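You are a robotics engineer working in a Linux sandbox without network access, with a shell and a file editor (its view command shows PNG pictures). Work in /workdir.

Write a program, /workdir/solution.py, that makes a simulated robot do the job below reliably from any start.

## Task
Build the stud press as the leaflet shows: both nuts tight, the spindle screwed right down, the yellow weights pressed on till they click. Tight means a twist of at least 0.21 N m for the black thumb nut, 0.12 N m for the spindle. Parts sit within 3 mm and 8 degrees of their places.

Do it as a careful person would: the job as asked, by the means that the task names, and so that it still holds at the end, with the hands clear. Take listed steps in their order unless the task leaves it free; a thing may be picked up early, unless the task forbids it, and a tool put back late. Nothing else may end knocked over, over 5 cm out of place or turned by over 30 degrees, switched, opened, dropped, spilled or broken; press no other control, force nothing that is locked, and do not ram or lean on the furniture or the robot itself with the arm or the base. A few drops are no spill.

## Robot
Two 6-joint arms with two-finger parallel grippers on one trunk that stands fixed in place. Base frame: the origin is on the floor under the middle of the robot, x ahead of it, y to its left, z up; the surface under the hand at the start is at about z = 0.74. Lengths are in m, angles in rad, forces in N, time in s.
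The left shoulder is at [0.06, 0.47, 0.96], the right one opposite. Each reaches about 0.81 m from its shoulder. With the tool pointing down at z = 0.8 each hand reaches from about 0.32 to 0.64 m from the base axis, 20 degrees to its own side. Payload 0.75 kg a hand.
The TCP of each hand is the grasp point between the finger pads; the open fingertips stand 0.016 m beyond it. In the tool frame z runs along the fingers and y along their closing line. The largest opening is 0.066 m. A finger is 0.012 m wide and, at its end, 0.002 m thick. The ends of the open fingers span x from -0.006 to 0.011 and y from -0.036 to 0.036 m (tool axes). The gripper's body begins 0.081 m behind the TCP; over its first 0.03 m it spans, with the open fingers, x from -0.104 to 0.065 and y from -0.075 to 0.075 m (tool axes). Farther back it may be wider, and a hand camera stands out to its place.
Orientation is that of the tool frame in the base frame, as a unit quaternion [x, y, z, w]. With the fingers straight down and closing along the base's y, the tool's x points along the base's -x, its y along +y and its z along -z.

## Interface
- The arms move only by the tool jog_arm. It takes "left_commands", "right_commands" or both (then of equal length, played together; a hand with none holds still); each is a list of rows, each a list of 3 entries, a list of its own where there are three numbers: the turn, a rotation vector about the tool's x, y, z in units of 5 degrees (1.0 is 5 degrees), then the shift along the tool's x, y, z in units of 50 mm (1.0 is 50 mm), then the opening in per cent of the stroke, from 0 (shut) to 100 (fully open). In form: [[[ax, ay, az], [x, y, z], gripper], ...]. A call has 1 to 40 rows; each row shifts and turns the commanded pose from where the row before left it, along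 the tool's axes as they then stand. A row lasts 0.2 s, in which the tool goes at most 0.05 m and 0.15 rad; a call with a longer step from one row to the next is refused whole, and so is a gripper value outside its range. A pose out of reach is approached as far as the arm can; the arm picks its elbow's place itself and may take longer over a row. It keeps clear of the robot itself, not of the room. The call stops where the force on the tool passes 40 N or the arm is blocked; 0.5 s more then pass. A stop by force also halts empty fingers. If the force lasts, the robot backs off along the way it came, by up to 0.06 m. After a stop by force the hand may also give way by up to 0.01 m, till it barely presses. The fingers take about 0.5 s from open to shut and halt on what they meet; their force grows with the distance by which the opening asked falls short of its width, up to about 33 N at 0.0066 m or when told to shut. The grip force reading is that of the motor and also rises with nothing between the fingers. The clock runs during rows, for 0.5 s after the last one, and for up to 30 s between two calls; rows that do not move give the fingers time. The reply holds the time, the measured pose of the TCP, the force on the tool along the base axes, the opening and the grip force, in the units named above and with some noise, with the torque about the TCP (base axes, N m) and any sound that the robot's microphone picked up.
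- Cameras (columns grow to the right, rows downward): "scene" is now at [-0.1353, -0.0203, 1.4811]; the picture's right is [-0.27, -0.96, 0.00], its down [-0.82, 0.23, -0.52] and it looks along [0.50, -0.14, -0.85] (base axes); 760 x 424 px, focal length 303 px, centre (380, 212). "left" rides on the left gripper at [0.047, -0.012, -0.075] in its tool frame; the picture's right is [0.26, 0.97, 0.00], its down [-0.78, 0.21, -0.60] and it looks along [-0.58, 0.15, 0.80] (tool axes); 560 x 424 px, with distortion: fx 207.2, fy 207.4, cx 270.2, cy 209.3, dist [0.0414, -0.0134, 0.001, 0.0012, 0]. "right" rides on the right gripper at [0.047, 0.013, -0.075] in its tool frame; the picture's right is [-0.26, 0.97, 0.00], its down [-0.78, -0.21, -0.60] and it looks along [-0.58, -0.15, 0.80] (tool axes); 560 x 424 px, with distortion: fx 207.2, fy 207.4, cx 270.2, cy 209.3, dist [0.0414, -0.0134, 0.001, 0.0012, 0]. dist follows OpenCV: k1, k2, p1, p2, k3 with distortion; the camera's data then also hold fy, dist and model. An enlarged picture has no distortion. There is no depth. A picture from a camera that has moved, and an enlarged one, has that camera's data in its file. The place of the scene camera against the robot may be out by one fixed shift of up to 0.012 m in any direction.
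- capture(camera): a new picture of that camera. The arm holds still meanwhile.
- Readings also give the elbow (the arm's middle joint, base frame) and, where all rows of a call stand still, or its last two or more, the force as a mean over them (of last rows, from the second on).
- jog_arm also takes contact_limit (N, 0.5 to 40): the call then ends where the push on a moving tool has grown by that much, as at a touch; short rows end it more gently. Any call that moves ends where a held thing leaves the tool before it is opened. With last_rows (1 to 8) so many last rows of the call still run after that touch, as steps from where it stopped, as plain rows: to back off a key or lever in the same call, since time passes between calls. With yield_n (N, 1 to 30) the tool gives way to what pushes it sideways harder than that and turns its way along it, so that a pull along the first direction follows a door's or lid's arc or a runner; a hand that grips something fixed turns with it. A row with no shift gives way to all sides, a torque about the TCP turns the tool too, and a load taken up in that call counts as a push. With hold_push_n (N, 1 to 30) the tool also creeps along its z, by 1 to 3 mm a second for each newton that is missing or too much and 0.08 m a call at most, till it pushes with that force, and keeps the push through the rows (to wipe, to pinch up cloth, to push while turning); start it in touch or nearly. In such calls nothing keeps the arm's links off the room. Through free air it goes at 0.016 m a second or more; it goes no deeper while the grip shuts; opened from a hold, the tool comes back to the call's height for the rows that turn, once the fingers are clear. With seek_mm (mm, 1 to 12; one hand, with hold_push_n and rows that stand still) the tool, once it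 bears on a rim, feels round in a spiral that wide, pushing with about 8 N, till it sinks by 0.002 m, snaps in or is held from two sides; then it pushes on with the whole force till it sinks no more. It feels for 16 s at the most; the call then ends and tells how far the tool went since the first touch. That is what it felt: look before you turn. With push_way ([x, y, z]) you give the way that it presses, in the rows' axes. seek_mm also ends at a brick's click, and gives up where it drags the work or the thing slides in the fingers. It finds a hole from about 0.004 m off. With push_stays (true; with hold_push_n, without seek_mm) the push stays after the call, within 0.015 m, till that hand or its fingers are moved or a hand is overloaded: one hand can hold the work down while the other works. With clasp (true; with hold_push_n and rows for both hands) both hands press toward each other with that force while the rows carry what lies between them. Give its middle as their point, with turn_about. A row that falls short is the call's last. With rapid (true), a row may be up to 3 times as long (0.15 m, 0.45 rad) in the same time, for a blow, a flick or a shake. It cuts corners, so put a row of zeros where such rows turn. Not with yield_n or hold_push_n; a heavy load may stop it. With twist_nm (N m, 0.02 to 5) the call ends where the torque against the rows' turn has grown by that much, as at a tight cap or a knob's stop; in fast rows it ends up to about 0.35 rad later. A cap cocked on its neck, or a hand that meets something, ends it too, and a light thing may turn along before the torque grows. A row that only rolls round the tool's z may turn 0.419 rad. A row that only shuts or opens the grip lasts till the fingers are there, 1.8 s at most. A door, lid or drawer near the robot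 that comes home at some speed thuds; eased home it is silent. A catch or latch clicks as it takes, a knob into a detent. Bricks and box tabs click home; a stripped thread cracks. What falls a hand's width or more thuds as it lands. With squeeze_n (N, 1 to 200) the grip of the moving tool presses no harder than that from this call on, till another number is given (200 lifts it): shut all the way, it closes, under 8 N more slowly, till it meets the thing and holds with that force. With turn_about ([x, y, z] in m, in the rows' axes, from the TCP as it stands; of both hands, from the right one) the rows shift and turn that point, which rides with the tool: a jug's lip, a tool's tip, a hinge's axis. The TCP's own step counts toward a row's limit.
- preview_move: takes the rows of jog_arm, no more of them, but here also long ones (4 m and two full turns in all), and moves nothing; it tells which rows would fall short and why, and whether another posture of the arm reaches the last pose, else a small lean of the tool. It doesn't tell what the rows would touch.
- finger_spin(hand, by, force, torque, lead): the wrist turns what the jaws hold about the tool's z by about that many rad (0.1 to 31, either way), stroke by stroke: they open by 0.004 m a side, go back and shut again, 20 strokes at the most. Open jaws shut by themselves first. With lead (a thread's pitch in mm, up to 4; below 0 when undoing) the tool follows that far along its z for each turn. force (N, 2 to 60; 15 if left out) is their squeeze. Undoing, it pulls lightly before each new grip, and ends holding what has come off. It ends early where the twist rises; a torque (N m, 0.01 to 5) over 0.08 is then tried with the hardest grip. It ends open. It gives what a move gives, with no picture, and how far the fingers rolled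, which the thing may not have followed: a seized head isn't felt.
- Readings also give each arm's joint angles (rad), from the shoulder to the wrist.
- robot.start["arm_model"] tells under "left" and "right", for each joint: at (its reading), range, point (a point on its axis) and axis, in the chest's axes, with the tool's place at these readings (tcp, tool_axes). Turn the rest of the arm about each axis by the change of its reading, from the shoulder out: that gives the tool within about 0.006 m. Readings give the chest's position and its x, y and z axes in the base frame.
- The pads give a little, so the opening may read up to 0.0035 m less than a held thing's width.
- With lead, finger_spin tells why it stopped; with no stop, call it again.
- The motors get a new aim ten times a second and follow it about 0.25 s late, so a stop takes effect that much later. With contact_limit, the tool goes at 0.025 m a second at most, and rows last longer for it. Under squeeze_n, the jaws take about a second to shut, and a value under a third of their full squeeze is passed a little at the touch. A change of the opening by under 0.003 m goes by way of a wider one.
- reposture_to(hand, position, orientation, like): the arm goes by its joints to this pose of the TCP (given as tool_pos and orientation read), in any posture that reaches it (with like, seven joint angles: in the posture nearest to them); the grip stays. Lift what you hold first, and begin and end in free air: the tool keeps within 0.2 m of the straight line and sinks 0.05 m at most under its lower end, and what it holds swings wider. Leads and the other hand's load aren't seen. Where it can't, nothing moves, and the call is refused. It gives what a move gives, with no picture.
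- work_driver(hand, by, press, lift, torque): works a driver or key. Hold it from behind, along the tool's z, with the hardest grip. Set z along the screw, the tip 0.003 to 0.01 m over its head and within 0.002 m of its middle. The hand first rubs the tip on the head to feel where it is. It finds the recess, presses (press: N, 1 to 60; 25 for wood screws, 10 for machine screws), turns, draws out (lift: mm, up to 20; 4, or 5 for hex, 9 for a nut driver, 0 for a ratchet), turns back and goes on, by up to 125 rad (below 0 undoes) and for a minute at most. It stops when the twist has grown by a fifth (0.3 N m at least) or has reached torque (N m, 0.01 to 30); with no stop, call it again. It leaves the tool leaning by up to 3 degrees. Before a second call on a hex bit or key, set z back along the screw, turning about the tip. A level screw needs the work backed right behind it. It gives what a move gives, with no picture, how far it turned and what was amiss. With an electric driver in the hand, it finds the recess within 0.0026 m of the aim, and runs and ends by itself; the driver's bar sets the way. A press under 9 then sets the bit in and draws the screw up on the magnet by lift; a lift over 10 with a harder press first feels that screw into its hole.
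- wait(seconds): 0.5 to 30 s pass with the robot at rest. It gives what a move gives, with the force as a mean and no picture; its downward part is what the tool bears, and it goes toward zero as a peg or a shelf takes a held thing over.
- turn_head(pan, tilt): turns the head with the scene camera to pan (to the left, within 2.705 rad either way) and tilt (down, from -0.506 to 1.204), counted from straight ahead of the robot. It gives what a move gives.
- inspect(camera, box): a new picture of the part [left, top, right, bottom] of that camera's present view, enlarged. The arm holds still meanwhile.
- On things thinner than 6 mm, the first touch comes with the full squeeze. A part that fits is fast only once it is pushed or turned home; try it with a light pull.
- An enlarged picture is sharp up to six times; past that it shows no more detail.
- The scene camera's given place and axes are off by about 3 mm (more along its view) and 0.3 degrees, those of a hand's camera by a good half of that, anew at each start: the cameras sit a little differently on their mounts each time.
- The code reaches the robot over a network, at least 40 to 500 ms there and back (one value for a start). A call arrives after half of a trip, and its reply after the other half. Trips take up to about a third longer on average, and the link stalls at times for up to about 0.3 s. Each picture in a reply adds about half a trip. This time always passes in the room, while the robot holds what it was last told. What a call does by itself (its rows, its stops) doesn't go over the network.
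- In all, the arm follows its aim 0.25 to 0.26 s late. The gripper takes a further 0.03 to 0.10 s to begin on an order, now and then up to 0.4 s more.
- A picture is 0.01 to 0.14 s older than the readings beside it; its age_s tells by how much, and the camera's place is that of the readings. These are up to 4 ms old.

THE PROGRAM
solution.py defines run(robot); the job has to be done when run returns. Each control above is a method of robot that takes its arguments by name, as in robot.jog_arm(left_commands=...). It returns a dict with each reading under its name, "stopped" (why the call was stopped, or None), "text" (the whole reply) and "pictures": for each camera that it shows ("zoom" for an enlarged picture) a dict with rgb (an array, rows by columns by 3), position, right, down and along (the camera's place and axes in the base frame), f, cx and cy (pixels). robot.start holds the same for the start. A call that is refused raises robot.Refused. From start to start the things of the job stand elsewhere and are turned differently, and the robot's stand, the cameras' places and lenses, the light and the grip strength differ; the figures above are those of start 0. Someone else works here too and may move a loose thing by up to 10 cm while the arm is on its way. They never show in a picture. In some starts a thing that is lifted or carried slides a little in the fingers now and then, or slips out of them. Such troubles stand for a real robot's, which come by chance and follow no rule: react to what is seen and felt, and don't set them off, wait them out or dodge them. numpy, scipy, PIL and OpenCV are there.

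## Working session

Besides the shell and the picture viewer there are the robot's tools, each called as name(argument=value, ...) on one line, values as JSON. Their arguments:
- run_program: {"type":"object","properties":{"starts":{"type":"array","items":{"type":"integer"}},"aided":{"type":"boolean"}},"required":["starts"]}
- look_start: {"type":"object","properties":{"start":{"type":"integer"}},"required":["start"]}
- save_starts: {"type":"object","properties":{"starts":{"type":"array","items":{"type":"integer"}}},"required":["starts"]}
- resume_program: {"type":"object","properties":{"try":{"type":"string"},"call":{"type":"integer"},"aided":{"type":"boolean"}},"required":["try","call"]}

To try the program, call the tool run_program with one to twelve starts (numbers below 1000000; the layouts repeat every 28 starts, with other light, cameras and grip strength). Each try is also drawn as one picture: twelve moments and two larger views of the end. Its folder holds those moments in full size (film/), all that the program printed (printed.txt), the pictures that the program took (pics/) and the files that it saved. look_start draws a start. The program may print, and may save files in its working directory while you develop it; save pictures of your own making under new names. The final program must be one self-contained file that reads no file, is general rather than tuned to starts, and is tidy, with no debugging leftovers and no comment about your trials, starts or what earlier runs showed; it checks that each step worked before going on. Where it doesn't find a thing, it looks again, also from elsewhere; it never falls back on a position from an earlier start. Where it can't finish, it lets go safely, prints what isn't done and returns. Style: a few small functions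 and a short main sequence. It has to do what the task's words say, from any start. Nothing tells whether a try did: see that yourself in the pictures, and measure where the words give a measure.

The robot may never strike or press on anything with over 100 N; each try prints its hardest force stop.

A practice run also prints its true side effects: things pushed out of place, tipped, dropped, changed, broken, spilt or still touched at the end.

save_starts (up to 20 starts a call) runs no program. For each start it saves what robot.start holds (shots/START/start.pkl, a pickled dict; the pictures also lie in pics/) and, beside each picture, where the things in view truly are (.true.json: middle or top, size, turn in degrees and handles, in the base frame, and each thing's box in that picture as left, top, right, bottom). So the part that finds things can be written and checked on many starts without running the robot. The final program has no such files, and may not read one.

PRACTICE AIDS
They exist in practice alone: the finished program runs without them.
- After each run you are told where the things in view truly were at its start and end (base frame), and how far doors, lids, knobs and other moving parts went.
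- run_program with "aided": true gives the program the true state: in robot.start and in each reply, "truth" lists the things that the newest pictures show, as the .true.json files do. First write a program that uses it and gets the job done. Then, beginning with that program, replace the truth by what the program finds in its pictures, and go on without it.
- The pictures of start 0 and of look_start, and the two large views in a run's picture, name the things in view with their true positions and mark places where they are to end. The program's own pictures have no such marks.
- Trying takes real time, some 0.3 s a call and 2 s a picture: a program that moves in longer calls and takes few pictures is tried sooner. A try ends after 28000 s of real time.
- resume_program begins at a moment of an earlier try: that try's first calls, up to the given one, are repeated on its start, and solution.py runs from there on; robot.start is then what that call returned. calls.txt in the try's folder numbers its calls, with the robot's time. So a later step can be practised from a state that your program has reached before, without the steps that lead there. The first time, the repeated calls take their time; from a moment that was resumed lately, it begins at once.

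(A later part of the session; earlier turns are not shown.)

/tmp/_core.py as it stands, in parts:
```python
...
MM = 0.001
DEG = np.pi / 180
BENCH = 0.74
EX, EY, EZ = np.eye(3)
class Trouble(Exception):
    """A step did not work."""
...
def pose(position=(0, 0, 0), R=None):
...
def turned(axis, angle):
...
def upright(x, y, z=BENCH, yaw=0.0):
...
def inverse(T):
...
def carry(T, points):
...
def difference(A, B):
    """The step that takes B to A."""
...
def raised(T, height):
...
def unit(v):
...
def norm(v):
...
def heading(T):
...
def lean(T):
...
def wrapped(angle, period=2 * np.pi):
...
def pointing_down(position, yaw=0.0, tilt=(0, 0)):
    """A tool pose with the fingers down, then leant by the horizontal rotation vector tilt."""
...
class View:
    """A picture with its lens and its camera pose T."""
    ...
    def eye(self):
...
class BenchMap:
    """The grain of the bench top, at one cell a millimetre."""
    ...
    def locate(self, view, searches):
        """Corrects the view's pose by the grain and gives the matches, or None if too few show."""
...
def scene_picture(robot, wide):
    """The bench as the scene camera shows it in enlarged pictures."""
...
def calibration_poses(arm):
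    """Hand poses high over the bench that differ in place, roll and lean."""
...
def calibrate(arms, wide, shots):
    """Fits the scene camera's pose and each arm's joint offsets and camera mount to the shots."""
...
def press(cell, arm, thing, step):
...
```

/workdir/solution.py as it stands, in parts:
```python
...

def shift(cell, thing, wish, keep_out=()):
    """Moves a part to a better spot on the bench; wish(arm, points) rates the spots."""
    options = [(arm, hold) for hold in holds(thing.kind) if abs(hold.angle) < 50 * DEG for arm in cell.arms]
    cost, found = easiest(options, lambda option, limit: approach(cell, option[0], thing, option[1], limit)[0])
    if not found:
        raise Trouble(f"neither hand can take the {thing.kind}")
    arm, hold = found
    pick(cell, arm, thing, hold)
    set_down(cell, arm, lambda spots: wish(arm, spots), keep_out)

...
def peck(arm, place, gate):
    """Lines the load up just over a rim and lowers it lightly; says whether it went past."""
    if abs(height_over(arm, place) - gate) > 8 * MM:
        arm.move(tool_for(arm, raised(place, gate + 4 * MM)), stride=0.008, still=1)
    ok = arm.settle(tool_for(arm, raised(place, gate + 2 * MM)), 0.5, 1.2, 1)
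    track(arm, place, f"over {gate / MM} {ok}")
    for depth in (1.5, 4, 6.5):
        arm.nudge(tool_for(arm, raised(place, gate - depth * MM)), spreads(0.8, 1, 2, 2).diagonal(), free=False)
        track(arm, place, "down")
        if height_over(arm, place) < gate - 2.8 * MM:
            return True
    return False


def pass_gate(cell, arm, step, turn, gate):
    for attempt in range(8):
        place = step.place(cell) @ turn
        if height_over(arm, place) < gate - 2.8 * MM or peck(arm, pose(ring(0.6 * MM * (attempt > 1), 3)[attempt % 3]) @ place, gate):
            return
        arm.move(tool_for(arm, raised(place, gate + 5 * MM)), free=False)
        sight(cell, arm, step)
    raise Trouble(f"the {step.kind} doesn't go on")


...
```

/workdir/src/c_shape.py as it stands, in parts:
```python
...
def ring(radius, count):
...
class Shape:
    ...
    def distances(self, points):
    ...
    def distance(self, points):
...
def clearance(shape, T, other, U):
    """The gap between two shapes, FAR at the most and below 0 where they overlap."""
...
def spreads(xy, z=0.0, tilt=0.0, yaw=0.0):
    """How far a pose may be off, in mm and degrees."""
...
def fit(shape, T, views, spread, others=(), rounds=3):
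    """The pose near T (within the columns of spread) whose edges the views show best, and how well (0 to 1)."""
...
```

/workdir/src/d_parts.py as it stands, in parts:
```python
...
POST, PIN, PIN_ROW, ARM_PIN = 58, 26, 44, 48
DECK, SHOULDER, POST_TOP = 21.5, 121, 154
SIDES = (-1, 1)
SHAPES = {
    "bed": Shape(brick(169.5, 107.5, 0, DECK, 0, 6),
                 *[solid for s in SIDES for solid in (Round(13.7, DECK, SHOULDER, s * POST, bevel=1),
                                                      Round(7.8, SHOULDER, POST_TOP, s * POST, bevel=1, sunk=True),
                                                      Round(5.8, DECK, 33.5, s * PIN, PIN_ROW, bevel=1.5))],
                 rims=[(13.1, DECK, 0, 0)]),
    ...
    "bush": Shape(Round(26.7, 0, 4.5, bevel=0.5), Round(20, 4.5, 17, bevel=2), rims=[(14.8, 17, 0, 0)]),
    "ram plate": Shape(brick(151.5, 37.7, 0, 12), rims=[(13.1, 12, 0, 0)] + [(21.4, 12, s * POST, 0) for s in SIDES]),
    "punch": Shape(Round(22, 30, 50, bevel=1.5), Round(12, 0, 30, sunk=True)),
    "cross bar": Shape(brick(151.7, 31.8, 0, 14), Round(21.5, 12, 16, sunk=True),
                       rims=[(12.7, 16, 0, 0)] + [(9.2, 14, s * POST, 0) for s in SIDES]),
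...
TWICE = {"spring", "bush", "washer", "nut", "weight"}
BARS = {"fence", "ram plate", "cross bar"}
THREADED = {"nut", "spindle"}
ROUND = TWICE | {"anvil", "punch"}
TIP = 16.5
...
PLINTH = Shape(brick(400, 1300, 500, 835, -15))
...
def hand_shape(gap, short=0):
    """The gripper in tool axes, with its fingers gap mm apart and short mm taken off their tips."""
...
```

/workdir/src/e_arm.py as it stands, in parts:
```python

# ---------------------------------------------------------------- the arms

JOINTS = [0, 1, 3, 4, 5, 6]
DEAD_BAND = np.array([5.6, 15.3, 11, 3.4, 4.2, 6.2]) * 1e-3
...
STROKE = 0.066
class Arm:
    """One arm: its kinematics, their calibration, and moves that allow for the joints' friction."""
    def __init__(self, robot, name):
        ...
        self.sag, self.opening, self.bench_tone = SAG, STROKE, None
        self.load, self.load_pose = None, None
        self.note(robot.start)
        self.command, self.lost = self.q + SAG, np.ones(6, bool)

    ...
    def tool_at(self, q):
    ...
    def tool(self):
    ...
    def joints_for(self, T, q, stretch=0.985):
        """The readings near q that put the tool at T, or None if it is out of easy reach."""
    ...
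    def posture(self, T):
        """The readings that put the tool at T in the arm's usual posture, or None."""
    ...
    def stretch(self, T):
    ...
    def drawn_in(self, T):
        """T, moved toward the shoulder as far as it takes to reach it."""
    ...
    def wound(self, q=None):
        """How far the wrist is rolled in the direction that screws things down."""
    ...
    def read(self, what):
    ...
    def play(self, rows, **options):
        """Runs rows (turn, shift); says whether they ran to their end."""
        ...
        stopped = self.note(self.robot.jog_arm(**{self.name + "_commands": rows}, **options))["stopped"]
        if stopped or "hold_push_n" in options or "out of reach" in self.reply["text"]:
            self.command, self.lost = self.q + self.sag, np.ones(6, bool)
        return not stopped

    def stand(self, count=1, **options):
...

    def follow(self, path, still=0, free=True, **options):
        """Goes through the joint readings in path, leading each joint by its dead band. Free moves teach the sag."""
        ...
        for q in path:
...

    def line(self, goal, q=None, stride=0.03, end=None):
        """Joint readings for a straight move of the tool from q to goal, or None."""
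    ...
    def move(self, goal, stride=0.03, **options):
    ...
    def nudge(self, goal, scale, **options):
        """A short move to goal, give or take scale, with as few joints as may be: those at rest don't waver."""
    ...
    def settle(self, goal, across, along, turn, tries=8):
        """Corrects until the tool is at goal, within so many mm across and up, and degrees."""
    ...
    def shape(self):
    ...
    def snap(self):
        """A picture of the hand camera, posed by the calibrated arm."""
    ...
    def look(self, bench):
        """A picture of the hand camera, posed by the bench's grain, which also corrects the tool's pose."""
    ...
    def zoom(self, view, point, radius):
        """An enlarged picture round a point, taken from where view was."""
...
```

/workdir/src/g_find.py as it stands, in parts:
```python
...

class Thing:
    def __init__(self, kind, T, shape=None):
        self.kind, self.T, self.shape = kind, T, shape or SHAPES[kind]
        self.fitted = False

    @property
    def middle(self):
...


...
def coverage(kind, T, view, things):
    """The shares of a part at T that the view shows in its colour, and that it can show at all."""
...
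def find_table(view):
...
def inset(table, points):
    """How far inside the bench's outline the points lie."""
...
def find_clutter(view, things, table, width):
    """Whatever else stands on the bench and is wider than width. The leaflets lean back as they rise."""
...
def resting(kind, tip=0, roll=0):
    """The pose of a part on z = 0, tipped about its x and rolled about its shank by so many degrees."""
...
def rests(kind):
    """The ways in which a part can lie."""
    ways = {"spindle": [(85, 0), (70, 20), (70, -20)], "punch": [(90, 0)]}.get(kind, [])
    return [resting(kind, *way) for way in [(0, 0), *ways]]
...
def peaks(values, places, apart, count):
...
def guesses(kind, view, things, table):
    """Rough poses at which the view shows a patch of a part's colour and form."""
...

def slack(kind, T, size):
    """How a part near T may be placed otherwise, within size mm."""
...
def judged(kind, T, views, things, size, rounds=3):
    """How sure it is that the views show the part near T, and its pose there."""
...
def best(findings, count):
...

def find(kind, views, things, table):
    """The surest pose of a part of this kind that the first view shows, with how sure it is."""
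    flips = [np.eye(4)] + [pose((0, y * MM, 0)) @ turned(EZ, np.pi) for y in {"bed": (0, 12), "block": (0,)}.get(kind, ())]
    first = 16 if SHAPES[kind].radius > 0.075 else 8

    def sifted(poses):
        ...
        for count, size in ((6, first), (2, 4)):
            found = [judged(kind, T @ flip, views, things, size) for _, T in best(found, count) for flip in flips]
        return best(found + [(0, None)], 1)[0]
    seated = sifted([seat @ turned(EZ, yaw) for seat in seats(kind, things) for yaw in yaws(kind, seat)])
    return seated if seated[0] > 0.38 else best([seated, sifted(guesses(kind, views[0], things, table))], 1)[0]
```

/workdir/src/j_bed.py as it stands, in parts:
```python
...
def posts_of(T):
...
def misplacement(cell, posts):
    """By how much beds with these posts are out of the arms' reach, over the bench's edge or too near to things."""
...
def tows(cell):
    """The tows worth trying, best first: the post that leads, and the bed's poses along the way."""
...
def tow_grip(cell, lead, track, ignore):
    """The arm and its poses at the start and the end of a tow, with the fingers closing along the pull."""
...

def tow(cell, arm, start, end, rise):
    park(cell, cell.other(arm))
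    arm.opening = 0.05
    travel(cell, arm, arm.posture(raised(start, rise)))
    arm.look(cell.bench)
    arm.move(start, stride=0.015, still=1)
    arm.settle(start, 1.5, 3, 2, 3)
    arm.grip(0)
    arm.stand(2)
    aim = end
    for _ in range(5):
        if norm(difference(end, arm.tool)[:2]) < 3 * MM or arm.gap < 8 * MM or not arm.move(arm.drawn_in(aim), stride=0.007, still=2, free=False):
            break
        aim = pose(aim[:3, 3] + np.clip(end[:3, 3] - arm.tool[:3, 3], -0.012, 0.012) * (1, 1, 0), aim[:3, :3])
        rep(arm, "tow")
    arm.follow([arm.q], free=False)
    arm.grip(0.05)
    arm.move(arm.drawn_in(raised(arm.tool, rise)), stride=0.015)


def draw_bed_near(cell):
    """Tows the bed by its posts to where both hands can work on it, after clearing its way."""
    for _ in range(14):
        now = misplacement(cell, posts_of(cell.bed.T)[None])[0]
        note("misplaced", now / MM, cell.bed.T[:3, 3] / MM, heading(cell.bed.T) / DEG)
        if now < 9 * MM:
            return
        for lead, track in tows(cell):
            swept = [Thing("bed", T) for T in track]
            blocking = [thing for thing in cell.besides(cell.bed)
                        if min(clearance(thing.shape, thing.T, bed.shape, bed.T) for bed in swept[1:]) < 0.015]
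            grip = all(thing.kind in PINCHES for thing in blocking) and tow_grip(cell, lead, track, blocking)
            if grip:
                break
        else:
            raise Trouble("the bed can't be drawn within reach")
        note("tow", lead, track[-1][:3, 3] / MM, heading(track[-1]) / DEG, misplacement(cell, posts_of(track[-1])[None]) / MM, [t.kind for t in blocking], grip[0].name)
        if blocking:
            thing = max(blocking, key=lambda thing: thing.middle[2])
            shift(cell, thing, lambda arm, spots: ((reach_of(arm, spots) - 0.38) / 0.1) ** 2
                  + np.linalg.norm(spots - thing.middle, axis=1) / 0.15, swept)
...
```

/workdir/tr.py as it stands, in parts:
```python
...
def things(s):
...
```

View /workdir/pics/m.png

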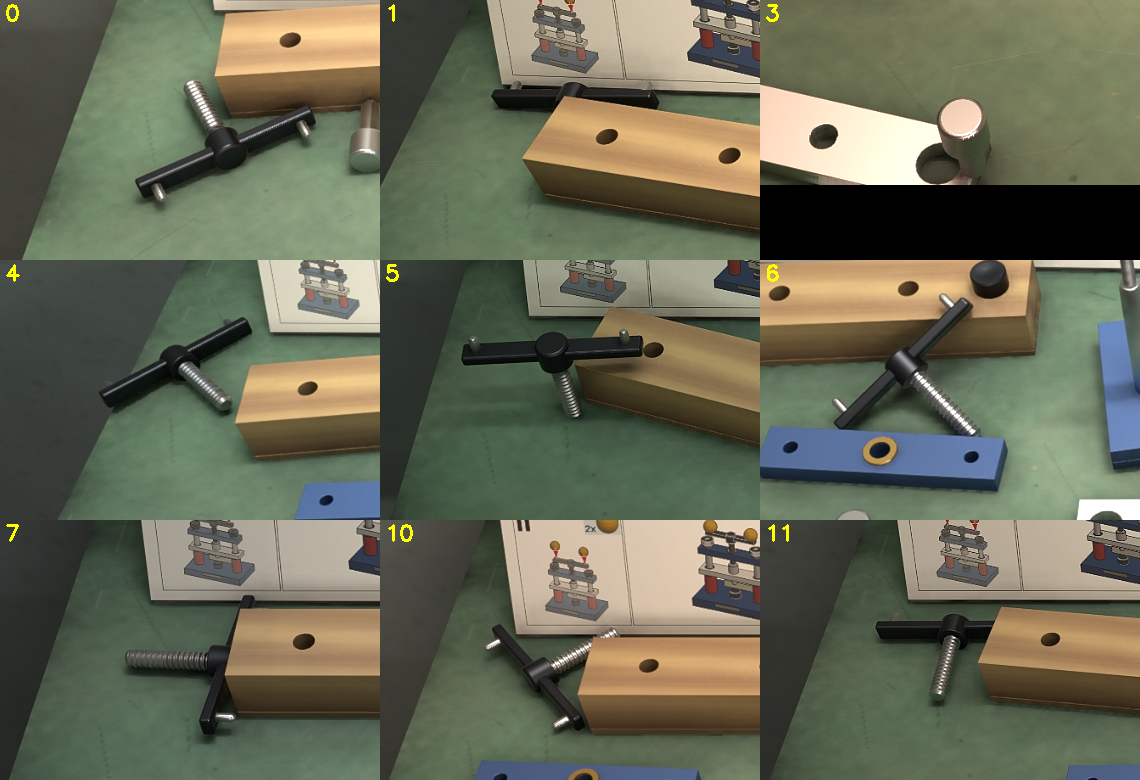

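```bash
cd /workdir; mkdir -p old; cp -r src old/src_028; python3 - <<'E'
import re
def sub(p,a,b,n=1):
    s=open(p).read(); assert a in s,(p,a); open(p,'w').write(s.replace(a,b) if n==0 else s.replace(a,b,n))
# shapes: wider second fit
s=open('src/c_shape.py').read()
s+='''

def refit(shape, T, views, spread, others=()):
    """Like fit, but seeks farther round where the edges match only fairly."""
    near = fit(shape, T, views, spread, others)
    far = fit(shape, T, views, 3.5 * spread, others) if near[1] < 0.5 else near
    return fit(shape, far[0], views, spread, others) if far[1] > near[1] + 0.04 else near
'''
open('src/c_shape.py','w').write(s)
# finding
sub('src/g_find.py',"        self.fitted = False\n","        self.fitted, self.doubted = None, False\n")
sub('src/g_find.py',"class Thing:\n","class Thing:\n    \"\"\"A part or an obstacle at the pose T; fitted is the step that put it on the press.\"\"\"\n\n")
sub('src/g_find.py',"[(85, 0), (70, 20), (70, -20)]","[(90, 0), (70, 20), (70, -20)]")
sub('src/g_find.py','''def slack(''','''def perches(T, view, things):
    """T, and the poses along the same line of sight at which a part stands on a flat thing."""
    found = [T]
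    for thing in things:
        if thing.kind in FLAT:
            top = carry(thing.T, thing.shape.solids[0].corners)[:, 2].max()
            U = pose(T[:3, 3] + (view.eye - T[:3, 3]) * (top - BENCH) / (view.eye[2] - BENCH), T[:3, :3])
            found += [U] * (lean(T) < 0.1 and thing.shape.distance(carry(inverse(thing.T), U[None, :3, 3])) < 5 * MM)
    return found


def slack(''')
sub('src/g_find.py','''    return seated if seated[0] > 0.38 else best([seated, sifted(guesses(kind, views[0], things, table))], 1)[0]
''','''    if seated[0] > 0.38:
        return seated
    return best([seated, sifted([U for T in guesses(kind, views[0], things, table) for U in perches(T, views[0], things)])], 1)[0]
''')
sub('src/d_parts.py','BARS = {"fence", "ram plate", "cross bar"}\n','FLAT = {"fence", "ram plate", "cross bar", "bed", "block"}\n')
# arm: sounds, roll
sub('src/e_arm.py','''        self.load, self.load_pose = None, None
''','''        self.load, self.load_pose, self.hold, self.snapped = None, None, None, False
''')
sub('src/e_arm.py','''        if stopped or "hold_push_n"''','''        self.snapped |= any(sound in self.reply["text"].partition("heard")[2] for sound in ("snap", "click"))
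        if stopped or "hold_push_n"''')
sub('src/e_arm.py','''    def follow(''','''    def push(self, force):
        return self.stand(10, hold_push_n=force, push_way=list(-self.tool[2, :3]))

    def roll(self, by, rate=0.4, **options):
        count = int(abs(by) / rate) + 1
        self.command = self.command - np.eye(6)[5] * self.side * by
        return self.play([(EZ * by / count, np.zeros(3))] * count, **options)

    def follow(''')
E
cat > src/h_cell.py <<'E'


# ---------------------------------------------------------------- the robot at its bench

SEARCH_ORDER = ["bed", "block", 70 * MM, "cross bar", "ram plate", "rest", "spring", "weight", "fence", 36 * MM,
                "anvil", "nut", "bush", "washer", "spindle", "punch"]
SURE = 0.3


class Cell:
    """The arms, the bench, and all that is known to stand on it."""

    def __init__(self, robot):
        self.robot, self.arms = robot, [Arm(robot, "left"), Arm(robot, "right")]
        self.things, self.phantoms, self.fixtures = [], [], [Thing("obstacle", np.eye(4), PLINTH)]
        self.wide = self.scene = self.bench = self.table = None

    def all(self, kind):
        return [thing for thing in self.things if thing.kind == kind]

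    def the(self, kind):
        if not self.all(kind):
            raise Trouble(f"no {kind} is to be seen")
        return self.all(kind)[0]

    def lacks(self, kind):
        return kind in SHAPES and len(self.all(kind)) < 1 + (kind in TWICE)

    def besides(self, *things):
        return [thing for thing in self.things if thing not in things]

    def other(self, arm):
        return self.arms[arm is self.arms[0]]

    @property
    def bed(self):
        return self.the("bed")

    @property
    def built(self):
        return [thing for thing in self.things if thing.fitted]

    def relocate(self, thing, T):
        """Corrects a thing's pose; the bed takes all that is on it along."""
        change = T @ inverse(thing.T)
        for moved in [thing] + self.built * (thing.kind == "bed"):
            moved.T = change @ moved.T


def parking(arm):
    return pointing_down((0.24, arm.side * 0.47, 1.10))


def learn_bench(cell):
    """Maps the bench and calibrates cameras and arms against each other."""
    for arm in cell.arms:
        arm.move(parking(arm), stride=0.045)
    cell.robot.turn_head(pan=0, tilt=0.9)
    cell.wide = View(cell.robot.capture(camera="scene")["pictures"]["scene"])
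    bench, shots = BenchMap(scene_picture(cell.robot, cell.wide)), []
    for arm in cell.arms:
        tones = []
        for T in calibration_poses(arm):
            arm.move(T, stride=0.045, still=2)
            view = arm.snap()
            found = bench.locate(view, [45, 12, 5])
            if found:
                shots.append((arm, arm.q, *found))
                tones.append(view.bench_tone)
        arm.move(parking(arm), stride=0.045)
        if len(tones) < 3:
            raise Trouble(f"the {arm.name} hand's camera doesn't make out the bench")
        arm.bench_tone = np.median(tones, 0)
    calibrate(cell.arms, cell.wide, shots)
    cell.table = find_table(cell.wide)
    cell.fixtures.append(cell.table)


def recheck(cell, thing):
    """Corrects or forgets a thing that the scene picture no longer shows where it was."""
    others = cell.besides(thing, *cell.built * (thing.kind == "bed"))
    sure, T = judged(thing.kind, thing.T, [cell.scene], others, 5)
    if thing.kind == "bed" and cell.built:
        afresh, U = find("bed", [cell.scene], others, cell.table)
        if afresh > max(sure + 0.05, 0.22):
            sure, T = judged("bed", min(flips("bed", U), key=lambda V: norm(difference(V, thing.T))), [cell.scene], others, 5)
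        if sure > 0.22 and norm(difference(T, thing.T)[:3]) > 2 * MM:
            cell.relocate(thing, T)
    elif sure < 0.25 and coverage(thing.kind, thing.T, cell.scene, others)[1] > 0.4:
        cell.things.remove(thing)
    elif thing.doubted:
        cell.things.remove(thing)
        cell.phantoms += [thing] * (thing.kind != "bed")


def look_round(cell):
    """Seeks with the hands' cameras what the scene camera doesn't show."""
    for x, arm, y in itertools.product((0.5, 0.33), cell.arms, (0.36, 0.16, 0.54)):
        kinds = [kind for kind in PINCHES if cell.lacks(kind)]
        T = arm.drawn_in(pointing_down((x, arm.side * y, BENCH + 0.17), tilt=(0, 0.25)))
        if not kinds or strain(cell, arm, T, STROKE, EZ * MM) > 5:
            continue
        travel(cell, arm, T)
        view = arm.look(cell.bench)
        for kind in kinds:
            sure, T = find(kind, [view], cell.things, cell.table)
            if sure > 0.7 * SURE:
                close = arm.zoom(view, carry(T, SHAPES[kind].middle), SHAPES[kind].radius)
                sure, T = judged(kind, T, [view, close], cell.things, 4)
            cell.things += [Thing(kind, T)] * (sure > SURE)


def survey(cell):
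    """Checks what is known against a new scene picture, and seeks the parts that are missing."""
    for arm in cell.arms:
        park(cell, arm)
    cell.scene = scene_picture(cell.robot, cell.wide)
    cell.bench = BenchMap(cell.scene)
    cell.things = cell.besides(*cell.all("obstacle"))
    for thing in cell.besides(*cell.built):
        recheck(cell, thing)
    for kind in SEARCH_ORDER:
        if kind not in SHAPES:
            cell.things += find_clutter(cell.scene, cell.things, cell.table, kind)
        while cell.lacks(kind):
            sure, T = find(kind, [cell.scene], cell.things + [t for t in cell.phantoms if t.kind == kind], cell.table)
            if sure < SURE:
                break
            cell.things.append(Thing(kind, T))
    look_round(cell)
    cell.things += find_clutter(cell.scene, cell.things, cell.table, 14 * MM)


# ---------------------------------------------------------------- moving among things

def gaps(cell, arm, q, gap, ignore=(), loaded=False):
    """For each thing, how near the arm comes to it."""
    bodies = arm.bodies(q, gap)[:2 + loaded]
    return np.array([min(clearance(shape, T, thing.shape, thing.T) for shape, T in bodies)
                     for thing in cell.besides(*ignore) + cell.fixtures])


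def route(arm, end, height):
    """Joint readings for going up to a height, across, and down to the readings end."""
    legs, q = [], arm.q
    for foot in (arm.q, end):
        T = arm.tool_at(foot)
        T = arm.drawn_in(raised(T, height - T[2, 3])) if height > T[2, 3] + 1e-4 else T
        top = arm.joints_for(T, foot, 1)
        legs.append(None if top is None else arm.line(T, q, 0.035, top))
        if legs[-1] is None:
            return None
        q = top
    legs.append(arm.line(arm.tool_at(end), q, 0.025, end))
    return legs if legs[-1] else None


def fly(cell, arm, goal):
    """Takes the tool to the pose goal on the lowest clear route."""
    end, found, lowest = arm.posture(goal), None, max(arm.tool[2, 3], goal[2, 3])
    for height in [] if end is None else np.r_[lowest, np.arange(lowest + 0.025, BENCH + 0.33, 0.025)]:
        found = route(arm, end, height) or found
        if found and all(gaps(cell, arm, q, max(arm.opening, arm.gap), loaded=True).min() > 16 * MM for q in found[1][-2::-1]):
            break
    if not found:
        raise Trouble(f"the {arm.name} arm finds no way there")
    up, across, down = found
    if not arm.follow(up + up[-1:] * (len(up) > 1) + across + across[-1:] * (len(down) > 1) + down, still=1):
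        raise Trouble(f"the {arm.name} arm was {arm.reply['stopped']}")


def park(cell, arm):
    if norm(difference(parking(arm), arm.tool)) > 0.1:
        fly(cell, arm, parking(arm))


def travel(cell, arm, goal):
    park(cell, cell.other(arm))
    fly(cell, arm, goal)


def strain(cell, arm, T, gap, way, ignore=(), limit=np.inf):
    """How awkward it is to hold the tool at T and to draw it back by the shift way; infinite if it can't be done."""
    back = pose(T[:3, 3] + way, T[:3, :3])
    cost = (max(arm.stretch(T), arm.stretch(back), 0.94) - 0.94) ** 2 / 0.03 ** 2 + 0.2 * (1 + T[0, 0])
    q = arm.posture(T) if T[2, 2] < -0.55 and cost < limit else None
    if q is None or arm.joints_for(back, q) is None:
        return np.inf
    cost += (q[5] / 3.5) ** 4 + (max(0.7 - q[4], 0) / 0.3) ** 2
    for part in (0, 0.5, 1):
        between = arm.joints_for(pose(T[:3, 3] + way * part, T[:3, :3]), q, 1)
        room = np.zeros(1) if between is None else gaps(cell, arm, between, gap, ignore)
        cost += np.sum(np.maximum(11 * MM - room, 0) ** 2) / (6 * MM) ** 2 / (1 + 3 * part)
        if room.min() < 2.5 * MM or cost > limit:
            return np.inf
    return cost


def easiest(options, cost_of, limit=np.inf):
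    """The least cost under the limit, and its option; cost_of is told the cost to beat."""
    found = np.inf, None
    for option in options:
        cost = cost_of(option, limit)
        if cost < limit:
            found, limit = (cost, option), cost - 0.05
    return found
E
python3 - <<'E'
def sub(p,a,b):
    s=open(p).read(); assert a in s,(p,a); open(p,'w').write(s.replace(a,b,1))
sub('/workdir/src/g_find.py','''def find(kind, views, things, table):
    """The surest pose of a part of this kind that the first view shows, with how sure it is."""
    flips = [np.eye(4)] + [pose((0, y * MM, 0)) @ turned(EZ, np.pi) for y in {"bed": (0, 12), "block": (0,)}.get(kind, ())]
''','''def flips(kind, T):
    """T, and the poses turned end for end that look much the same."""
    return [T] + [T @ pose((0, y * MM, 0)) @ turned(EZ, np.pi) for y in {"bed": (12, 0), "block": (0,)}.get(kind, ())]


def find(kind, views, things, table):
    """The surest pose of a part of this kind that the first view shows, with how sure it is."""
''')
sub('/workdir/src/g_find.py','''[judged(kind, T @ flip, views, things, size) for _, T in best(found, count) for flip in flips]''','''[judged(kind, U, views, things, size) for _, T in best(found, count) for U in flips(kind, T)]''')
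E
cat > src/i_grip.py <<'E'


# ---------------------------------------------------------------- picking up and setting down

PINCH = pose(np.array([3.5, 0, TIP - 3]) * MM)
PINCHES = {  # the height (mm) at which the fingers pinch each part, and its width there
    "anvil": [(18, 24)], "fence": [(8, 18)], "spring": [(34, 26)], "bush": [(10, 20)], "ram plate": [(6.5, 37.7)],
    "punch": [(39, 22)], "cross bar": [(7.5, 31.8)], "washer": [(3.2, 22)], "nut": [(7.5, 27.6)],
    "spindle": [(63, 21.5), (38, 12), (31, 12), (24, 12)], "weight": [(9.5, 29.8)]}
HOVER = 0.05
BACK = pose(-EZ * HOVER)


class Hold:
    """A way to hold a part: the tool's pose in the part's axes, leant from the part's axis by angle."""

    def __init__(self, kind, height, width, angle):
        self.width, self.opening, self.angle = width * MM, (width + 13) * MM, angle
        on_axis, under_handle = kind in THREADED and not angle, kind == "spindle" and width < 20
        self.grip = (pointing_down(EZ * height * MM, tilt=(0, angle)) @ inverse(PINCH) @ pose(EX * PINCH[0, 3] * on_axis))
        self.grip = turned(EZ, np.pi / 2 * under_handle) @ self.grip


@lru_cache(maxsize=None)
def holds(kind):
    """The holds that keep the hand clear of the part itself, the straightest first."""
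    found = [Hold(kind, *pinch, angle) for angle in sorted(np.arange(-16, 17) * 7.5 * DEG, key=abs) for pinch in PINCHES[kind]]
    return [hold for hold in found
            if clearance(hand_shape(round(hold.width / MM) + 8), hold.grip, SHAPES[kind], np.eye(4)) > 2.5 * MM]


def turns(kind, T, free=False):
    """T, and T turned about the part's axis in the ways that make no difference."""
    return [T @ turned(EZ, angle) for angle in np.arange(0, 360, 15 if free or kind in ROUND else 180) * DEG]


def approach(cell, arm, thing, hold, limit=np.inf):
    """The cost of taking the thing so, and the tool's pose for it."""
    def cost_of(T, limit):
        penalty = (np.arccos(np.clip(-T[2, 2], -1, 1)) / (25 * DEG)) ** 2 + (T[2, 1] / 0.4) ** 2
        return penalty + strain(cell, arm, T, hold.opening, -HOVER * T[:3, 2], [thing], limit - penalty)

    poses = [T @ hold.grip for T in turns(thing.kind, thing.T)]
    return easiest([T for T in poses if abs(T[2, 1]) < 0.5], cost_of, limit)


def measure(cell, arm, thing, spread):
    """Looks at a thing with the hand's camera and corrects its pose; says whether it is there."""
    view, others = arm.look(cell.bench), cell.besides(thing)
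    close = arm.zoom(view, thing.middle, thing.shape.radius + abs(spread[:3]).max())
    T, quality = refit(thing.shape, thing.T, [view, close], spread, [(other.shape, other.T) for other in others])
    share, free = coverage(thing.kind, T, view, others)
    if quality < 0.28 or share < 0.3 * free - 0.05:
        return False
    cell.relocate(thing, T)
    return True


def expect(cell, arm, thing, spread):
    thing.doubted = not measure(cell, arm, thing, spread)
    if thing.doubted:
        raise Trouble(f"the {thing.kind} isn't where it was")


def pick(cell, arm, thing, hold):
    """Comes over a thing, looks again on the way down, grips it and lifts it."""
    arm.opening = hold.opening
    for _ in range(3):
        T = approach(cell, arm, thing, hold)[1]
        if T is None:
            raise Trouble(f"the {thing.kind} can't be taken as planned")
        grip = inverse(thing.T) @ T
        travel(cell, arm, T @ BACK)
        expect(cell, arm, thing, slack(thing.kind, thing.T, 5))
        if norm(difference(thing.T @ grip @ BACK, arm.tool)[:3]) < 8 * MM:
            break
    arm.move(thing.T @ grip, stride=0.015, still=1)
    expect(cell, arm, thing, slack(thing.kind, thing.T, 1.5))
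    arm.settle(thing.T @ grip, 0.8, 1 if thing.kind == "washer" else 1.5, 1.3)
    arm.grip(0)
    arm.stand(2)
    if not -4.5 * MM < arm.gap - hold.width < 2 * MM:
        raise Trouble(f"the fingers missed the {thing.kind}")
    measure(cell, arm, thing, spreads(1.5, 0.4, 1.5, 3 * (thing.kind not in ROUND)))
    cell.things.remove(thing)
    arm.load, arm.load_pose, arm.hold = thing, inverse(arm.tool) @ thing.T, hold
    arm.move(arm.drawn_in(raised(arm.tool, 0.045)), stride=0.012)


def holding(arm):
    if arm.load and arm.gap < arm.hold.width - 6 * MM:
        arm.load = None
    return arm.load


def check_load(cell, arm):
    """Looks at the held part and corrects its pose in the fingers; gives the picture."""
    thing = holding(arm)
    if not thing:
        raise Trouble("the part slipped out of the fingers")
    view, T = arm.look(cell.bench), carried(arm)
    views = [view, arm.zoom(view, carry(T, thing.shape.middle), thing.shape.radius)]
    axes, lever = arm.tool[:3, :3].T, T[:3, 3] - carry(arm.tool, PINCH[:3, 3])
    spread = np.column_stack([np.r_[axis * size * MM, 0, 0, 0] for axis, size in zip(axes, (2, 0.3, 2))]
                             + [np.r_[np.cross(axis, lever), axis] * size * DEG for axis, size in zip(axes, (0.7, 4, 0.7))])
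    arm.load_pose = inverse(arm.tool) @ refit(thing.shape, T, views, spread)[0]
    return view


def tool_for(arm, T):
    """The tool's pose that puts its load at T."""
    return T @ inverse(arm.load_pose)


def carried(arm):
    return arm.tool @ arm.load_pose


def draw_back(arm, opening):
    arm.grip(opening)
    arm.stand(1)
    arm.move(arm.drawn_in(arm.tool @ BACK), stride=0.012)


def release(cell, arm):
    thing = arm.load
    thing.T, arm.load = carried(arm), None
    cell.things.append(thing)
    draw_back(arm, arm.gap + 9 * MM)
    return thing


def leave(cell, arm, grip, width, place, rise, ignore, limit):
    """The cost of bringing a part down to a place from rise above it, and of drawing back from it."""
    T, gap = place @ grip, width + 8 * MM
    cost = strain(cell, arm, T, gap, EZ * rise, ignore, limit)
    return cost if T[2, 2] < -0.99 or cost >= limit else max(cost, strain(cell, arm, T, gap, -HOVER * T[:3, 2], ignore, limit))


def reach_of(arm, points):
    return np.linalg.norm((points - arm.points[1])[..., :2], axis=-1)


def ways_to_lie(arm):
    """The poses on z = 0 in which the load may be left: upright, or on its side with the fingers level."""
    kind, side = arm.load.kind, unit(arm.load_pose[0, :3] * (1, 1, 0))
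    rolls = (0, 180) if kind == "spindle" else np.arctan2(*side[:2]) / DEG + np.array([0, 180])
    return [resting(kind)] * (kind != "spindle") + [resting(kind, 90, roll) for roll in rolls if kind not in FLAT]


def set_down(cell, arm, takers=(), keep_out=()):
    """Leaves the load on a free spot, from which one of the takers (arm, hold, cost) can take it."""
    check_load(cell, arm)
    thing, grip = arm.load, inverse(arm.load_pose)
    spots = np.mgrid[0.26:0.62:0.02, -0.5:0.5:0.02, BENCH:1].reshape(3, -1).T
    spots = spots[inset(cell.table, spots) > 0.045]
    for other in cell.things + list(keep_out):
        spots = spots[other.shape.distances(carry(inverse(other.T), spots + EZ * 4 * MM)) > 0.035]
    costs = (np.linalg.norm(spots - carried(arm)[:3, 3], axis=1) / 0.4
             + sum(((reach_of(user, spots) - 0.4) / 0.15) ** 2 for user in {arm, *[taker[0] for taker in takers[:1]]}))

    def cost_of(option, limit):
        cost, place = option
        cost += 3 * (lean(place) > 1) + (np.arccos(np.clip(-(place @ grip)[2, 2], -1, 1)) / (35 * DEG)) ** 2
        if (cost >= limit or inset(cell.table, carry(place, thing.shape.corners)).min() < 0.015
                or min(clearance(thing.shape, place, other.shape, other.T) for other in cell.things + list(keep_out)) < 0.02):
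            return np.inf
        cost += leave(cell, arm, grip, arm.hold.width, place, HOVER, (), limit - cost)
        if takers and cost < limit:
            there = Thing(thing.kind, place)
            cost += easiest(takers, lambda taker, most: taker[2] + approach(cell, taker[0], there, taker[1], most - taker[2])[0], limit - cost)[0]
        return cost

    place = easiest([(costs[k], upright(*spots[k], yaw) @ rest) for k in peaks(20 - costs, spots, 0.025, 40)
                     for rest in ways_to_lie(arm) for yaw in np.arange(0, 360, 30) * DEG], cost_of)[1]
    if not place:
        raise Trouble(f"there is no free spot for the {thing.kind}")
    place = place[1]
    travel(cell, arm, tool_for(arm, raised(place, 0.03)))
    check_load(cell, arm)
    arm.move(tool_for(arm, raised(place, 0.005)), stride=0.01, still=1)
    arm.settle(tool_for(arm, raised(place, 0.003)), 3, 1.5, 1, 3)
    arm.move(raised(arm.tool, place[2, 3] - carried(arm)[2, 3] - 1 * MM), still=1, free=False)
    release(cell, arm)
    thing.T = pose(np.r_[thing.T[:2, 3], place[2, 3]], place[:3, :3])
    expect(cell, arm, thing, slack(thing.kind, thing.T, 4))


def shift(cell, things, takers=(), keep_out=()):
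    """Moves the handiest of these parts to a better spot on the bench."""
    options = [(arm, thing, hold) for thing in things for hold in holds(thing.kind) for arm in cell.arms]
    found = easiest(options, lambda option, limit: approach(cell, *option, limit)[0])[1]
    if not found:
        raise Trouble(f"neither hand can take the {things[0].kind}")
    pick(cell, *found)
    set_down(cell, found[0], takers, keep_out)
E
python3 - <<'E'
s=open('/workdir/src/j_bed.py').read()
a=s.index('def tow(cell')
s=s[:a]+'''def tow(cell, arm, start, end, rise):
    """Grips a post and draws it until the tool is at end."""
    arm.opening, grip = 0.05, inverse(cell.bed.T) @ start
    travel(cell, arm, raised(start, rise))
    expect(cell, arm, cell.bed, spreads(3, 0, 0, 2))
    arm.move(cell.bed.T @ grip, stride=0.015, still=1)
    arm.settle(cell.bed.T @ grip, 1.5, 3, 2, 3)
    arm.grip(0)
    arm.stand(2)
    aim = end
    for _ in range(5):
        if norm(difference(end, arm.tool)[:2]) < 3 * MM or arm.gap < 8 * MM:
            break
        if not arm.move(arm.drawn_in(aim), stride=0.007, still=2, free=False):
            break
        aim = pose(aim[:3, 3] + np.clip(end[:3, 3] - arm.tool[:3, 3], -0.012, 0.012) * (1, 1, 0), aim[:3, :3])
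    arm.follow([arm.q], free=False)
    arm.grip(0.05)
    arm.move(arm.drawn_in(raised(arm.tool, rise)), stride=0.015)
    cell.bed.doubted = True


def clearest_tow(cell):
    """The best tow that a hand can make: its grip, the beds along its way, and the parts in that way."""
    for lead, track in tows(cell):
        swept = [Thing("bed", T) for T in track]
        blocking = [thing for thing in cell.besides(cell.bed)
                    if min(clearance(thing.shape, thing.T, bed.shape, bed.T) for bed in swept[1:]) < 0.015]
        grip = all(thing.kind in PINCHES for thing in blocking) and tow_grip(cell, lead, track, blocking)
        if grip:
            return grip, swept, blocking
    raise Trouble("the bed can't be drawn within reach")


def draw_bed_near(cell):
    """Tows the bed by its posts to where both hands can work on it, after clearing its way."""
    for _ in range(14):
        if misplacement(cell, posts_of(cell.bed.T)[None])[0] < 9 * MM:
            return
        grip, swept, blocking = clearest_tow(cell)
        if blocking:
            shift(cell, uppermost(cell, blocking), keep_out=swept)
        else:
            tow(cell, *grip)
            survey(cell)
'''
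s=s.replace("\n# ------","\n\n# ------",1)
open('/workdir/src/j_bed.py','w').write(s)
s=open('/workdir/src/i_grip.py').read()
s=s.replace('''def shift(''','''def uppermost(cell, things):
    """The loose parts that stand on any of these things, or else the things themselves."""
    return [other for other in cell.besides(*cell.built) for thing in things
            if other.kind in PINCHES and thing.kind in FLAT and other.T[2, 3] > thing.T[2, 3] + 8 * MM
            and other.middle[2] > thing.middle[2] + 8 * MM and clearance(other.shape, other.T, thing.shape, thing.T) < 2 * MM] or things


def shift(''')
open('/workdir/src/i_grip.py','w').write(s)
E
cat > src/k_fit.py <<'E'


# ---------------------------------------------------------------- fitting the parts

class Step:
    """A part's seat on its base and, over that seat (mm), the rims to pass, its thread's start and its free drop."""

    def __init__(self, kind, base, seat, gates, thread=0, drop=0):
        self.kind, self.base, self.seat = kind, base, pose(np.array(seat) * MM)
        self.gates, self.thread, self.drop = np.array(gates) * MM, thread * MM, drop * MM

    def place(self, cell):
        return cell.the(self.base).T @ self.seat

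    def part(self, cell):
        return next((thing for thing in cell.built if thing.fitted is self), None)


def on_posts(kind, height, gates, **more):
    return [Step(kind, "bed", (side * POST, 0, height), gates, **more) for side in SIDES]


STEPS = [Step("anvil", "bed", (0, 0, 10.5), [11]),
         Step("fence", "bed", (0, PIN_ROW, DECK), [12], drop=3),
         *on_posts("spring", DECK, [132.5, 99.5], drop=28),
         *on_posts("bush", 66.5, [87.5, 54.5], drop=3),
         Step("ram plate", "bed", (0, 0, 71), [83, 50, 12.5], drop=5),
         Step("punch", "ram plate", (0, 0, -18), [30], drop=12),
         Step("cross bar", "bed", (0, 0, SHOULDER), [33]),
         *on_posts("washer", 135, [19], drop=3),
         *on_posts("nut", 139.5, [14.5], thread=7.7),
         Step("spindle", "cross bar", (0, 0, -16), [32], thread=28),
         *[Step("weight", "spindle", (side * ARM_PIN, 0, 71), [11.5]) for side in SIDES]]
ABOVE = 0.012


def leaving(cell, arm, thing, grip, width, step, limit=np.inf):
    """The cost of fitting a part that is held so, and how it is then turned and how far it drops."""
    place = step.place(cell)

    def cost_of(option, limit):
        turn, drop = option
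        penalty = drop / 0.012 + 6 * (step.kind == "spindle" and abs(turn[1, 0]) > 0.1)
        height = step.thread + drop
        return penalty + leave(cell, arm, grip, width, raised(place @ turn, height), step.gates[0] + ABOVE - height, [thing], limit - penalty)

    drops = np.linspace(0, step.drop, 1 + min(4, int(step.drop / (2 * MM))))
    ways = sorted(turns(step.kind, np.eye(4), step.kind == "spindle"), key=lambda turn: abs(turn[1, 0]) > 0.1)
    return easiest([(turn, drop) for drop in drops for turn in ways], cost_of, limit)


def takers(cell, step, thing):
    """The arms and holds that can fit the step's part, with the cost of that, the easiest first."""
    found = [(arm, hold, leaving(cell, arm, thing, hold.grip, hold.width, step)[0])
             for hold in holds(step.kind) if abs(hold.angle) < 55 * DEG for arm in cell.arms]
    return sorted([taker for taker in found if taker[2] < np.inf], key=lambda taker: taker[2])


def fetch(cell, step):
    """Gets the step's part into a hand that can fit it, by way of other spots on the bench if need be."""
    for _ in range(5):
        loose = [thing for thing in cell.all(step.kind) if not thing.fitted]
        loose = [thing for thing in loose if norm(difference(thing.T, step.place(cell))[:2]) < 8 * MM] or loose
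        if not loose:
            raise Trouble(f"no {step.kind} is to be seen")
        if uppermost(cell, loose) is not loose:
            shift(cell, uppermost(cell, loose))
            continue
        able = takers(cell, step, loose[0])
        if not able:
            raise Trouble(f"neither hand can bring the {step.kind} to its place")
        found = easiest([(arm, thing, hold, cost) for arm, hold, cost in able for thing in loose],
                        lambda option, limit: option[3] + approach(cell, *option[:3], limit - option[3])[0], 16)[1]
        if found:
            pick(cell, *found[:3])
            return found[0]
        shift(cell, loose, able)
    raise Trouble(f"the {step.kind} can't be brought into a good grip")


def sight(cell, arm, step):
    """Looks at the load and at what it goes onto, and corrects the poses of both."""
    view = check_load(cell, arm)
    close = arm.zoom(view, step.place(cell)[:3, 3] + EZ * step.gates[0], 0.02)
    base = cell.the(step.base)
    for thing, spread in [(cell.bed, spreads(2.5, 0, 0, 1.5))] + [(base, spreads(0.7, 0, 0, 1))] * (base is not cell.bed):
        hiding = [(other.shape, other.T) for other in cell.besides(thing)] + [(arm.load.shape, carried(arm))]
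        T, quality = refit(thing.shape, thing.T, [view, close], spread, hiding)
        if quality > 0.28:
            cell.relocate(thing, T)
        elif thing is cell.bed:
            thing.doubted = True
            raise Trouble("the bed isn't where it was")


def height_over(arm, place):
    return carried(arm)[2, 3] - place[2, 3]


def peck(arm, place, gate):
    """Lines the load up just over a rim and lowers it lightly; says whether it went past."""
    if abs(height_over(arm, place) - gate) > 8 * MM:
        arm.move(tool_for(arm, raised(place, gate + 4 * MM)), stride=0.008, still=1)
    arm.settle(tool_for(arm, raised(place, gate + 2 * MM)), 0.5, 1.2, 1)
    for depth in (1.5, 4, 6.5):
        arm.nudge(tool_for(arm, raised(place, gate - depth * MM)), spreads(0.8, 1, 2, 2).diagonal(), free=False)
        if height_over(arm, place) < gate - 2.8 * MM:
            return True
    return False


def pass_gate(cell, arm, step, turn, gate):
    for attempt in range(8):
        place = step.place(cell) @ turn
        aside = pose(ring(0.7 * MM * (attempt > 1), 6)[attempt * 5 % 6])
        if height_over(arm, place) < gate - 2.8 * MM or peck(arm, aside @ place, gate):
            return
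        arm.move(tool_for(arm, raised(place, gate + 5 * MM)), free=False)
        sight(cell, arm, step)
    raise Trouble(f"the {step.kind} doesn't go on")


def come_over(cell, arm, step):
    """Brings the load over its place; gives its turn there and the height at which it is to be let go."""
    for _ in range(3):
        held = arm.load_pose
        found = leaving(cell, arm, arm.load, inverse(held), arm.hold.width, step)[1]
        if not found:
            raise Trouble(f"the {step.kind} sits badly in the fingers")
        travel(cell, arm, tool_for(arm, raised(step.place(cell) @ found[0], step.gates[0] + ABOVE)))
        sight(cell, arm, step)
        if (abs(difference(arm.load_pose, held)) < spreads(5, 5, 5, 5).diagonal()).all():
            break
    return found[0], step.thread + found[1]


def push_home(arm, step, place, height):
    """Lowers the load to a height over its place, pushing as need be; a weight must be heard to snap on."""
    arm.move(tool_for(arm, raised(place, height - 3 * MM * (height <= step.thread))), stride=0.008, still=2, free=False)
    for force in (3, 6, 10, None):
        if arm.snapped if step.kind == "weight" else height_over(arm, place) < height + 2.2 * MM:
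            return
        if not (force and holding(arm)):
            raise Trouble(f"the {step.kind} doesn't go home")
        arm.push(force)


def put_on(cell, step):
    """Fetches the step's part, lowers it onto its seat or thread, lets go and checks that it is there."""
    arm = fetch(cell, step)
    turn, height = come_over(cell, arm, step)
    arm.snapped = False
    for gate in step.gates:
        pass_gate(cell, arm, step, turn, gate)
    place = raised(step.place(cell) @ turn, step.thread)
    push_home(arm, step, step.place(cell) @ turn, height)
    thing = release(cell, arm)
    thing.T = place
    expect(cell, arm, thing, spreads(0.8, 3, 1.5, 2 * (thing.kind not in ROUND)))
    if thing.T[2, 3] > place[2, 3] + 3 * MM or norm(difference(thing.T, place)[:2]) > 3 * MM:
        raise Trouble(f"the {step.kind} doesn't sit right")
    thing.T, thing.fitted = upright(*thing.T[:2, 3], place[2, 3], heading(thing.T)), step
E
cat > src/l_screw.py <<'E'


# ---------------------------------------------------------------- screwing down

ROLL, LIFT = 2.9, 0.02
TWISTS = {"nut": (0.3, 0.3, 0.3, 0.27, 0.27, 0.27, 0.25, 0.25), "spindle": (0.17,) * 5}


def stroke_start(arm, thing):
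    """The readings at which the hand grips a threaded part from above with the most roll ahead of it."""
    postures = [arm.posture(T @ holds(thing.kind)[0].grip) for T in turns(thing.kind, thing.T)]
    found = min((q for q in postures if q is not None and arm.wound(q) > -ROLL), key=arm.wound, default=None)
    if found is None:
        raise Trouble(f"the {arm.name} hand can't turn the {thing.kind}")
    return found


def height_of(cell, arm, thing):
    """Measures a threaded part; gives its height over its seat."""
    if not measure(cell, arm, thing, spreads(1, 3, 0, 8 * (thing.kind not in ROUND))):
        if thing.T[2, 3] > thing.fitted.place(cell)[2, 3] + thing.fitted.thread - 2 * MM:
            thing.fitted, thing.doubted = None, True
        raise Trouble(f"the {thing.kind} isn't where it was")
    return thing.T[2, 3] - thing.fitted.place(cell)[2, 3]


def stroke(arm, thing, most, rate, twist, **options):
    """From just above, grips a threaded part, turns it on and lets go; says whether that twist was reached."""
    hold, start = holds(thing.kind)[0], stroke_start(arm, thing)
    arm.roll(arm.wound(start) - arm.wound())
    arm.settle(raised(arm.tool_at(start), LIFT - 2 * MM), 2.5, 5, 3, 2)
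    arm.move(arm.tool_at(start), stride=0.008)
    arm.settle(arm.tool_at(start), 1, 1.8, 1.5, 4)
    arm.grip(0)
    arm.stand(1)
    if abs(arm.gap - hold.width) > 4 * MM:
        raise Trouble(f"the fingers missed the {thing.kind}")
    before = arm.tool
    arm.roll(min(most, ROLL - arm.wound()), rate, twist_nm=twist, **options)
    reached = "torque" in (arm.reply["stopped"] or "")
    thing.T = raised(thing.T, arm.tool[2, 3] - before[2, 3]) @ turned(EZ, heading(arm.tool) - heading(before))
    arm.grip(hold.opening)
    arm.move(arm.drawn_in(raised(arm.tool, LIFT)), stride=0.01)
    return reached


def run_down(cell, arm, thing):
    """Turns a threaded part in long strokes until it meets its seat."""
    height = height_of(cell, arm, thing)
    for _ in range(16):
        push = {"hold_push_n": 3} if height > thing.fitted.thread - 1.5 * MM else {}
        met = stroke(arm, thing, 2 * ROLL if thing.kind in ROUND else np.pi, 0.3, 0.1, **push)
        height = height_of(cell, arm, thing)
        if met and height < 3 * MM:
            return
    raise Trouble(f"the {thing.kind} doesn't screw down")


def tighten(cell, arm, thing):
    """Short, slow strokes until the twist has been felt twice."""
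    felt = 0
    for twist in TWISTS[thing.kind]:
        felt += stroke(arm, thing, 0.45, 0.05, twist)
        height_of(cell, arm, thing)
        if felt == 2:
            return
    raise Trouble(f"the {thing.kind} doesn't get tight")


def line_up(cell, arm, spindle):
    """Tightens the spindle a little more if that brings its handle into line with the cross bar."""
    for _ in range(2):
        short = wrapped(heading(spindle.T) - heading(cell.bed.T), np.pi)
        if 3 * DEG < short < 25 * DEG:
            stroke(arm, spindle, short + 0.08, 0.05, 0.33)
            height_of(cell, arm, spindle)


def screw_down(cell, thing):
    hold = holds(thing.kind)[0]
    arm = min(cell.arms, key=lambda arm: arm.stretch(raised(thing.T @ hold.grip, LIFT)))
    arm.opening = hold.opening
    travel(cell, arm, raised(arm.tool_at(stroke_start(arm, thing)), LIFT))
    run_down(cell, arm, thing)
    tighten(cell, arm, thing)
    if thing.kind == "spindle":
        line_up(cell, arm, thing)
    thing.T = upright(*thing.fitted.place(cell)[:3, 3], heading(thing.T))
E
cat > src/m_main.py <<'E'


# ---------------------------------------------------------------- the job

def free_hands(cell):
    """Sets down what is held, and opens and draws back a hand that is among things."""
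    for arm in cell.arms:
        arm.stand()
        if holding(arm):
            set_down(cell, arm)
        elif norm(difference(parking(arm), arm.tool)) > 0.1:
            draw_back(arm, min(max(arm.opening, arm.gap + 12 * MM, 0.03), STROKE))


def persist(cell, action, *arguments):
    """Does an action; where it goes wrong, frees the hands, looks at the bench anew and tries again."""
    for tries_left in range(6, -1, -1):
        try:
            if tries_left < 6:
                free_hands(cell)
                survey(cell)
            return action(cell, *arguments)
        except Exception as trouble:
            if not tries_left:
                raise Trouble(trouble) from trouble
            print(f"Trying again: {trouble}")


def do_step(cell, step):
    if not cell.built:
        draw_bed_near(cell)
    if not step.part(cell):
        put_on(cell, step)
    if step.kind in THREADED:
        screw_down(cell, step.part(cell))


def finish(cell):
    """Leaves both hands empty and clear of the work."""
    for arm in cell.arms:
        try:
            if holding(arm):
                set_down(cell, arm)
        except (Trouble, cell.robot.Refused):
            lower_and_let_go(cell, arm)
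        park(cell, arm)


def run(robot):
    cell, steps = Cell(robot), list(STEPS)
    try:
        learn_bench(cell)
        survey(cell)
        while steps:
            persist(cell, do_step, steps[0])
            steps.pop(0)
    except (Trouble, robot.Refused) as trouble:
        print(f"Stopped: {trouble}. Not done: {', '.join(step.kind for step in steps)}.")
    finish(cell)
E
cat build.sh
```

```text
#!/bin/bash
# usage: build.sh main_file  -> solution.py
cd /workdir; cat src/[a-y]_*.py "$@" > solution.py; python3 -m py_compile solution.py
```

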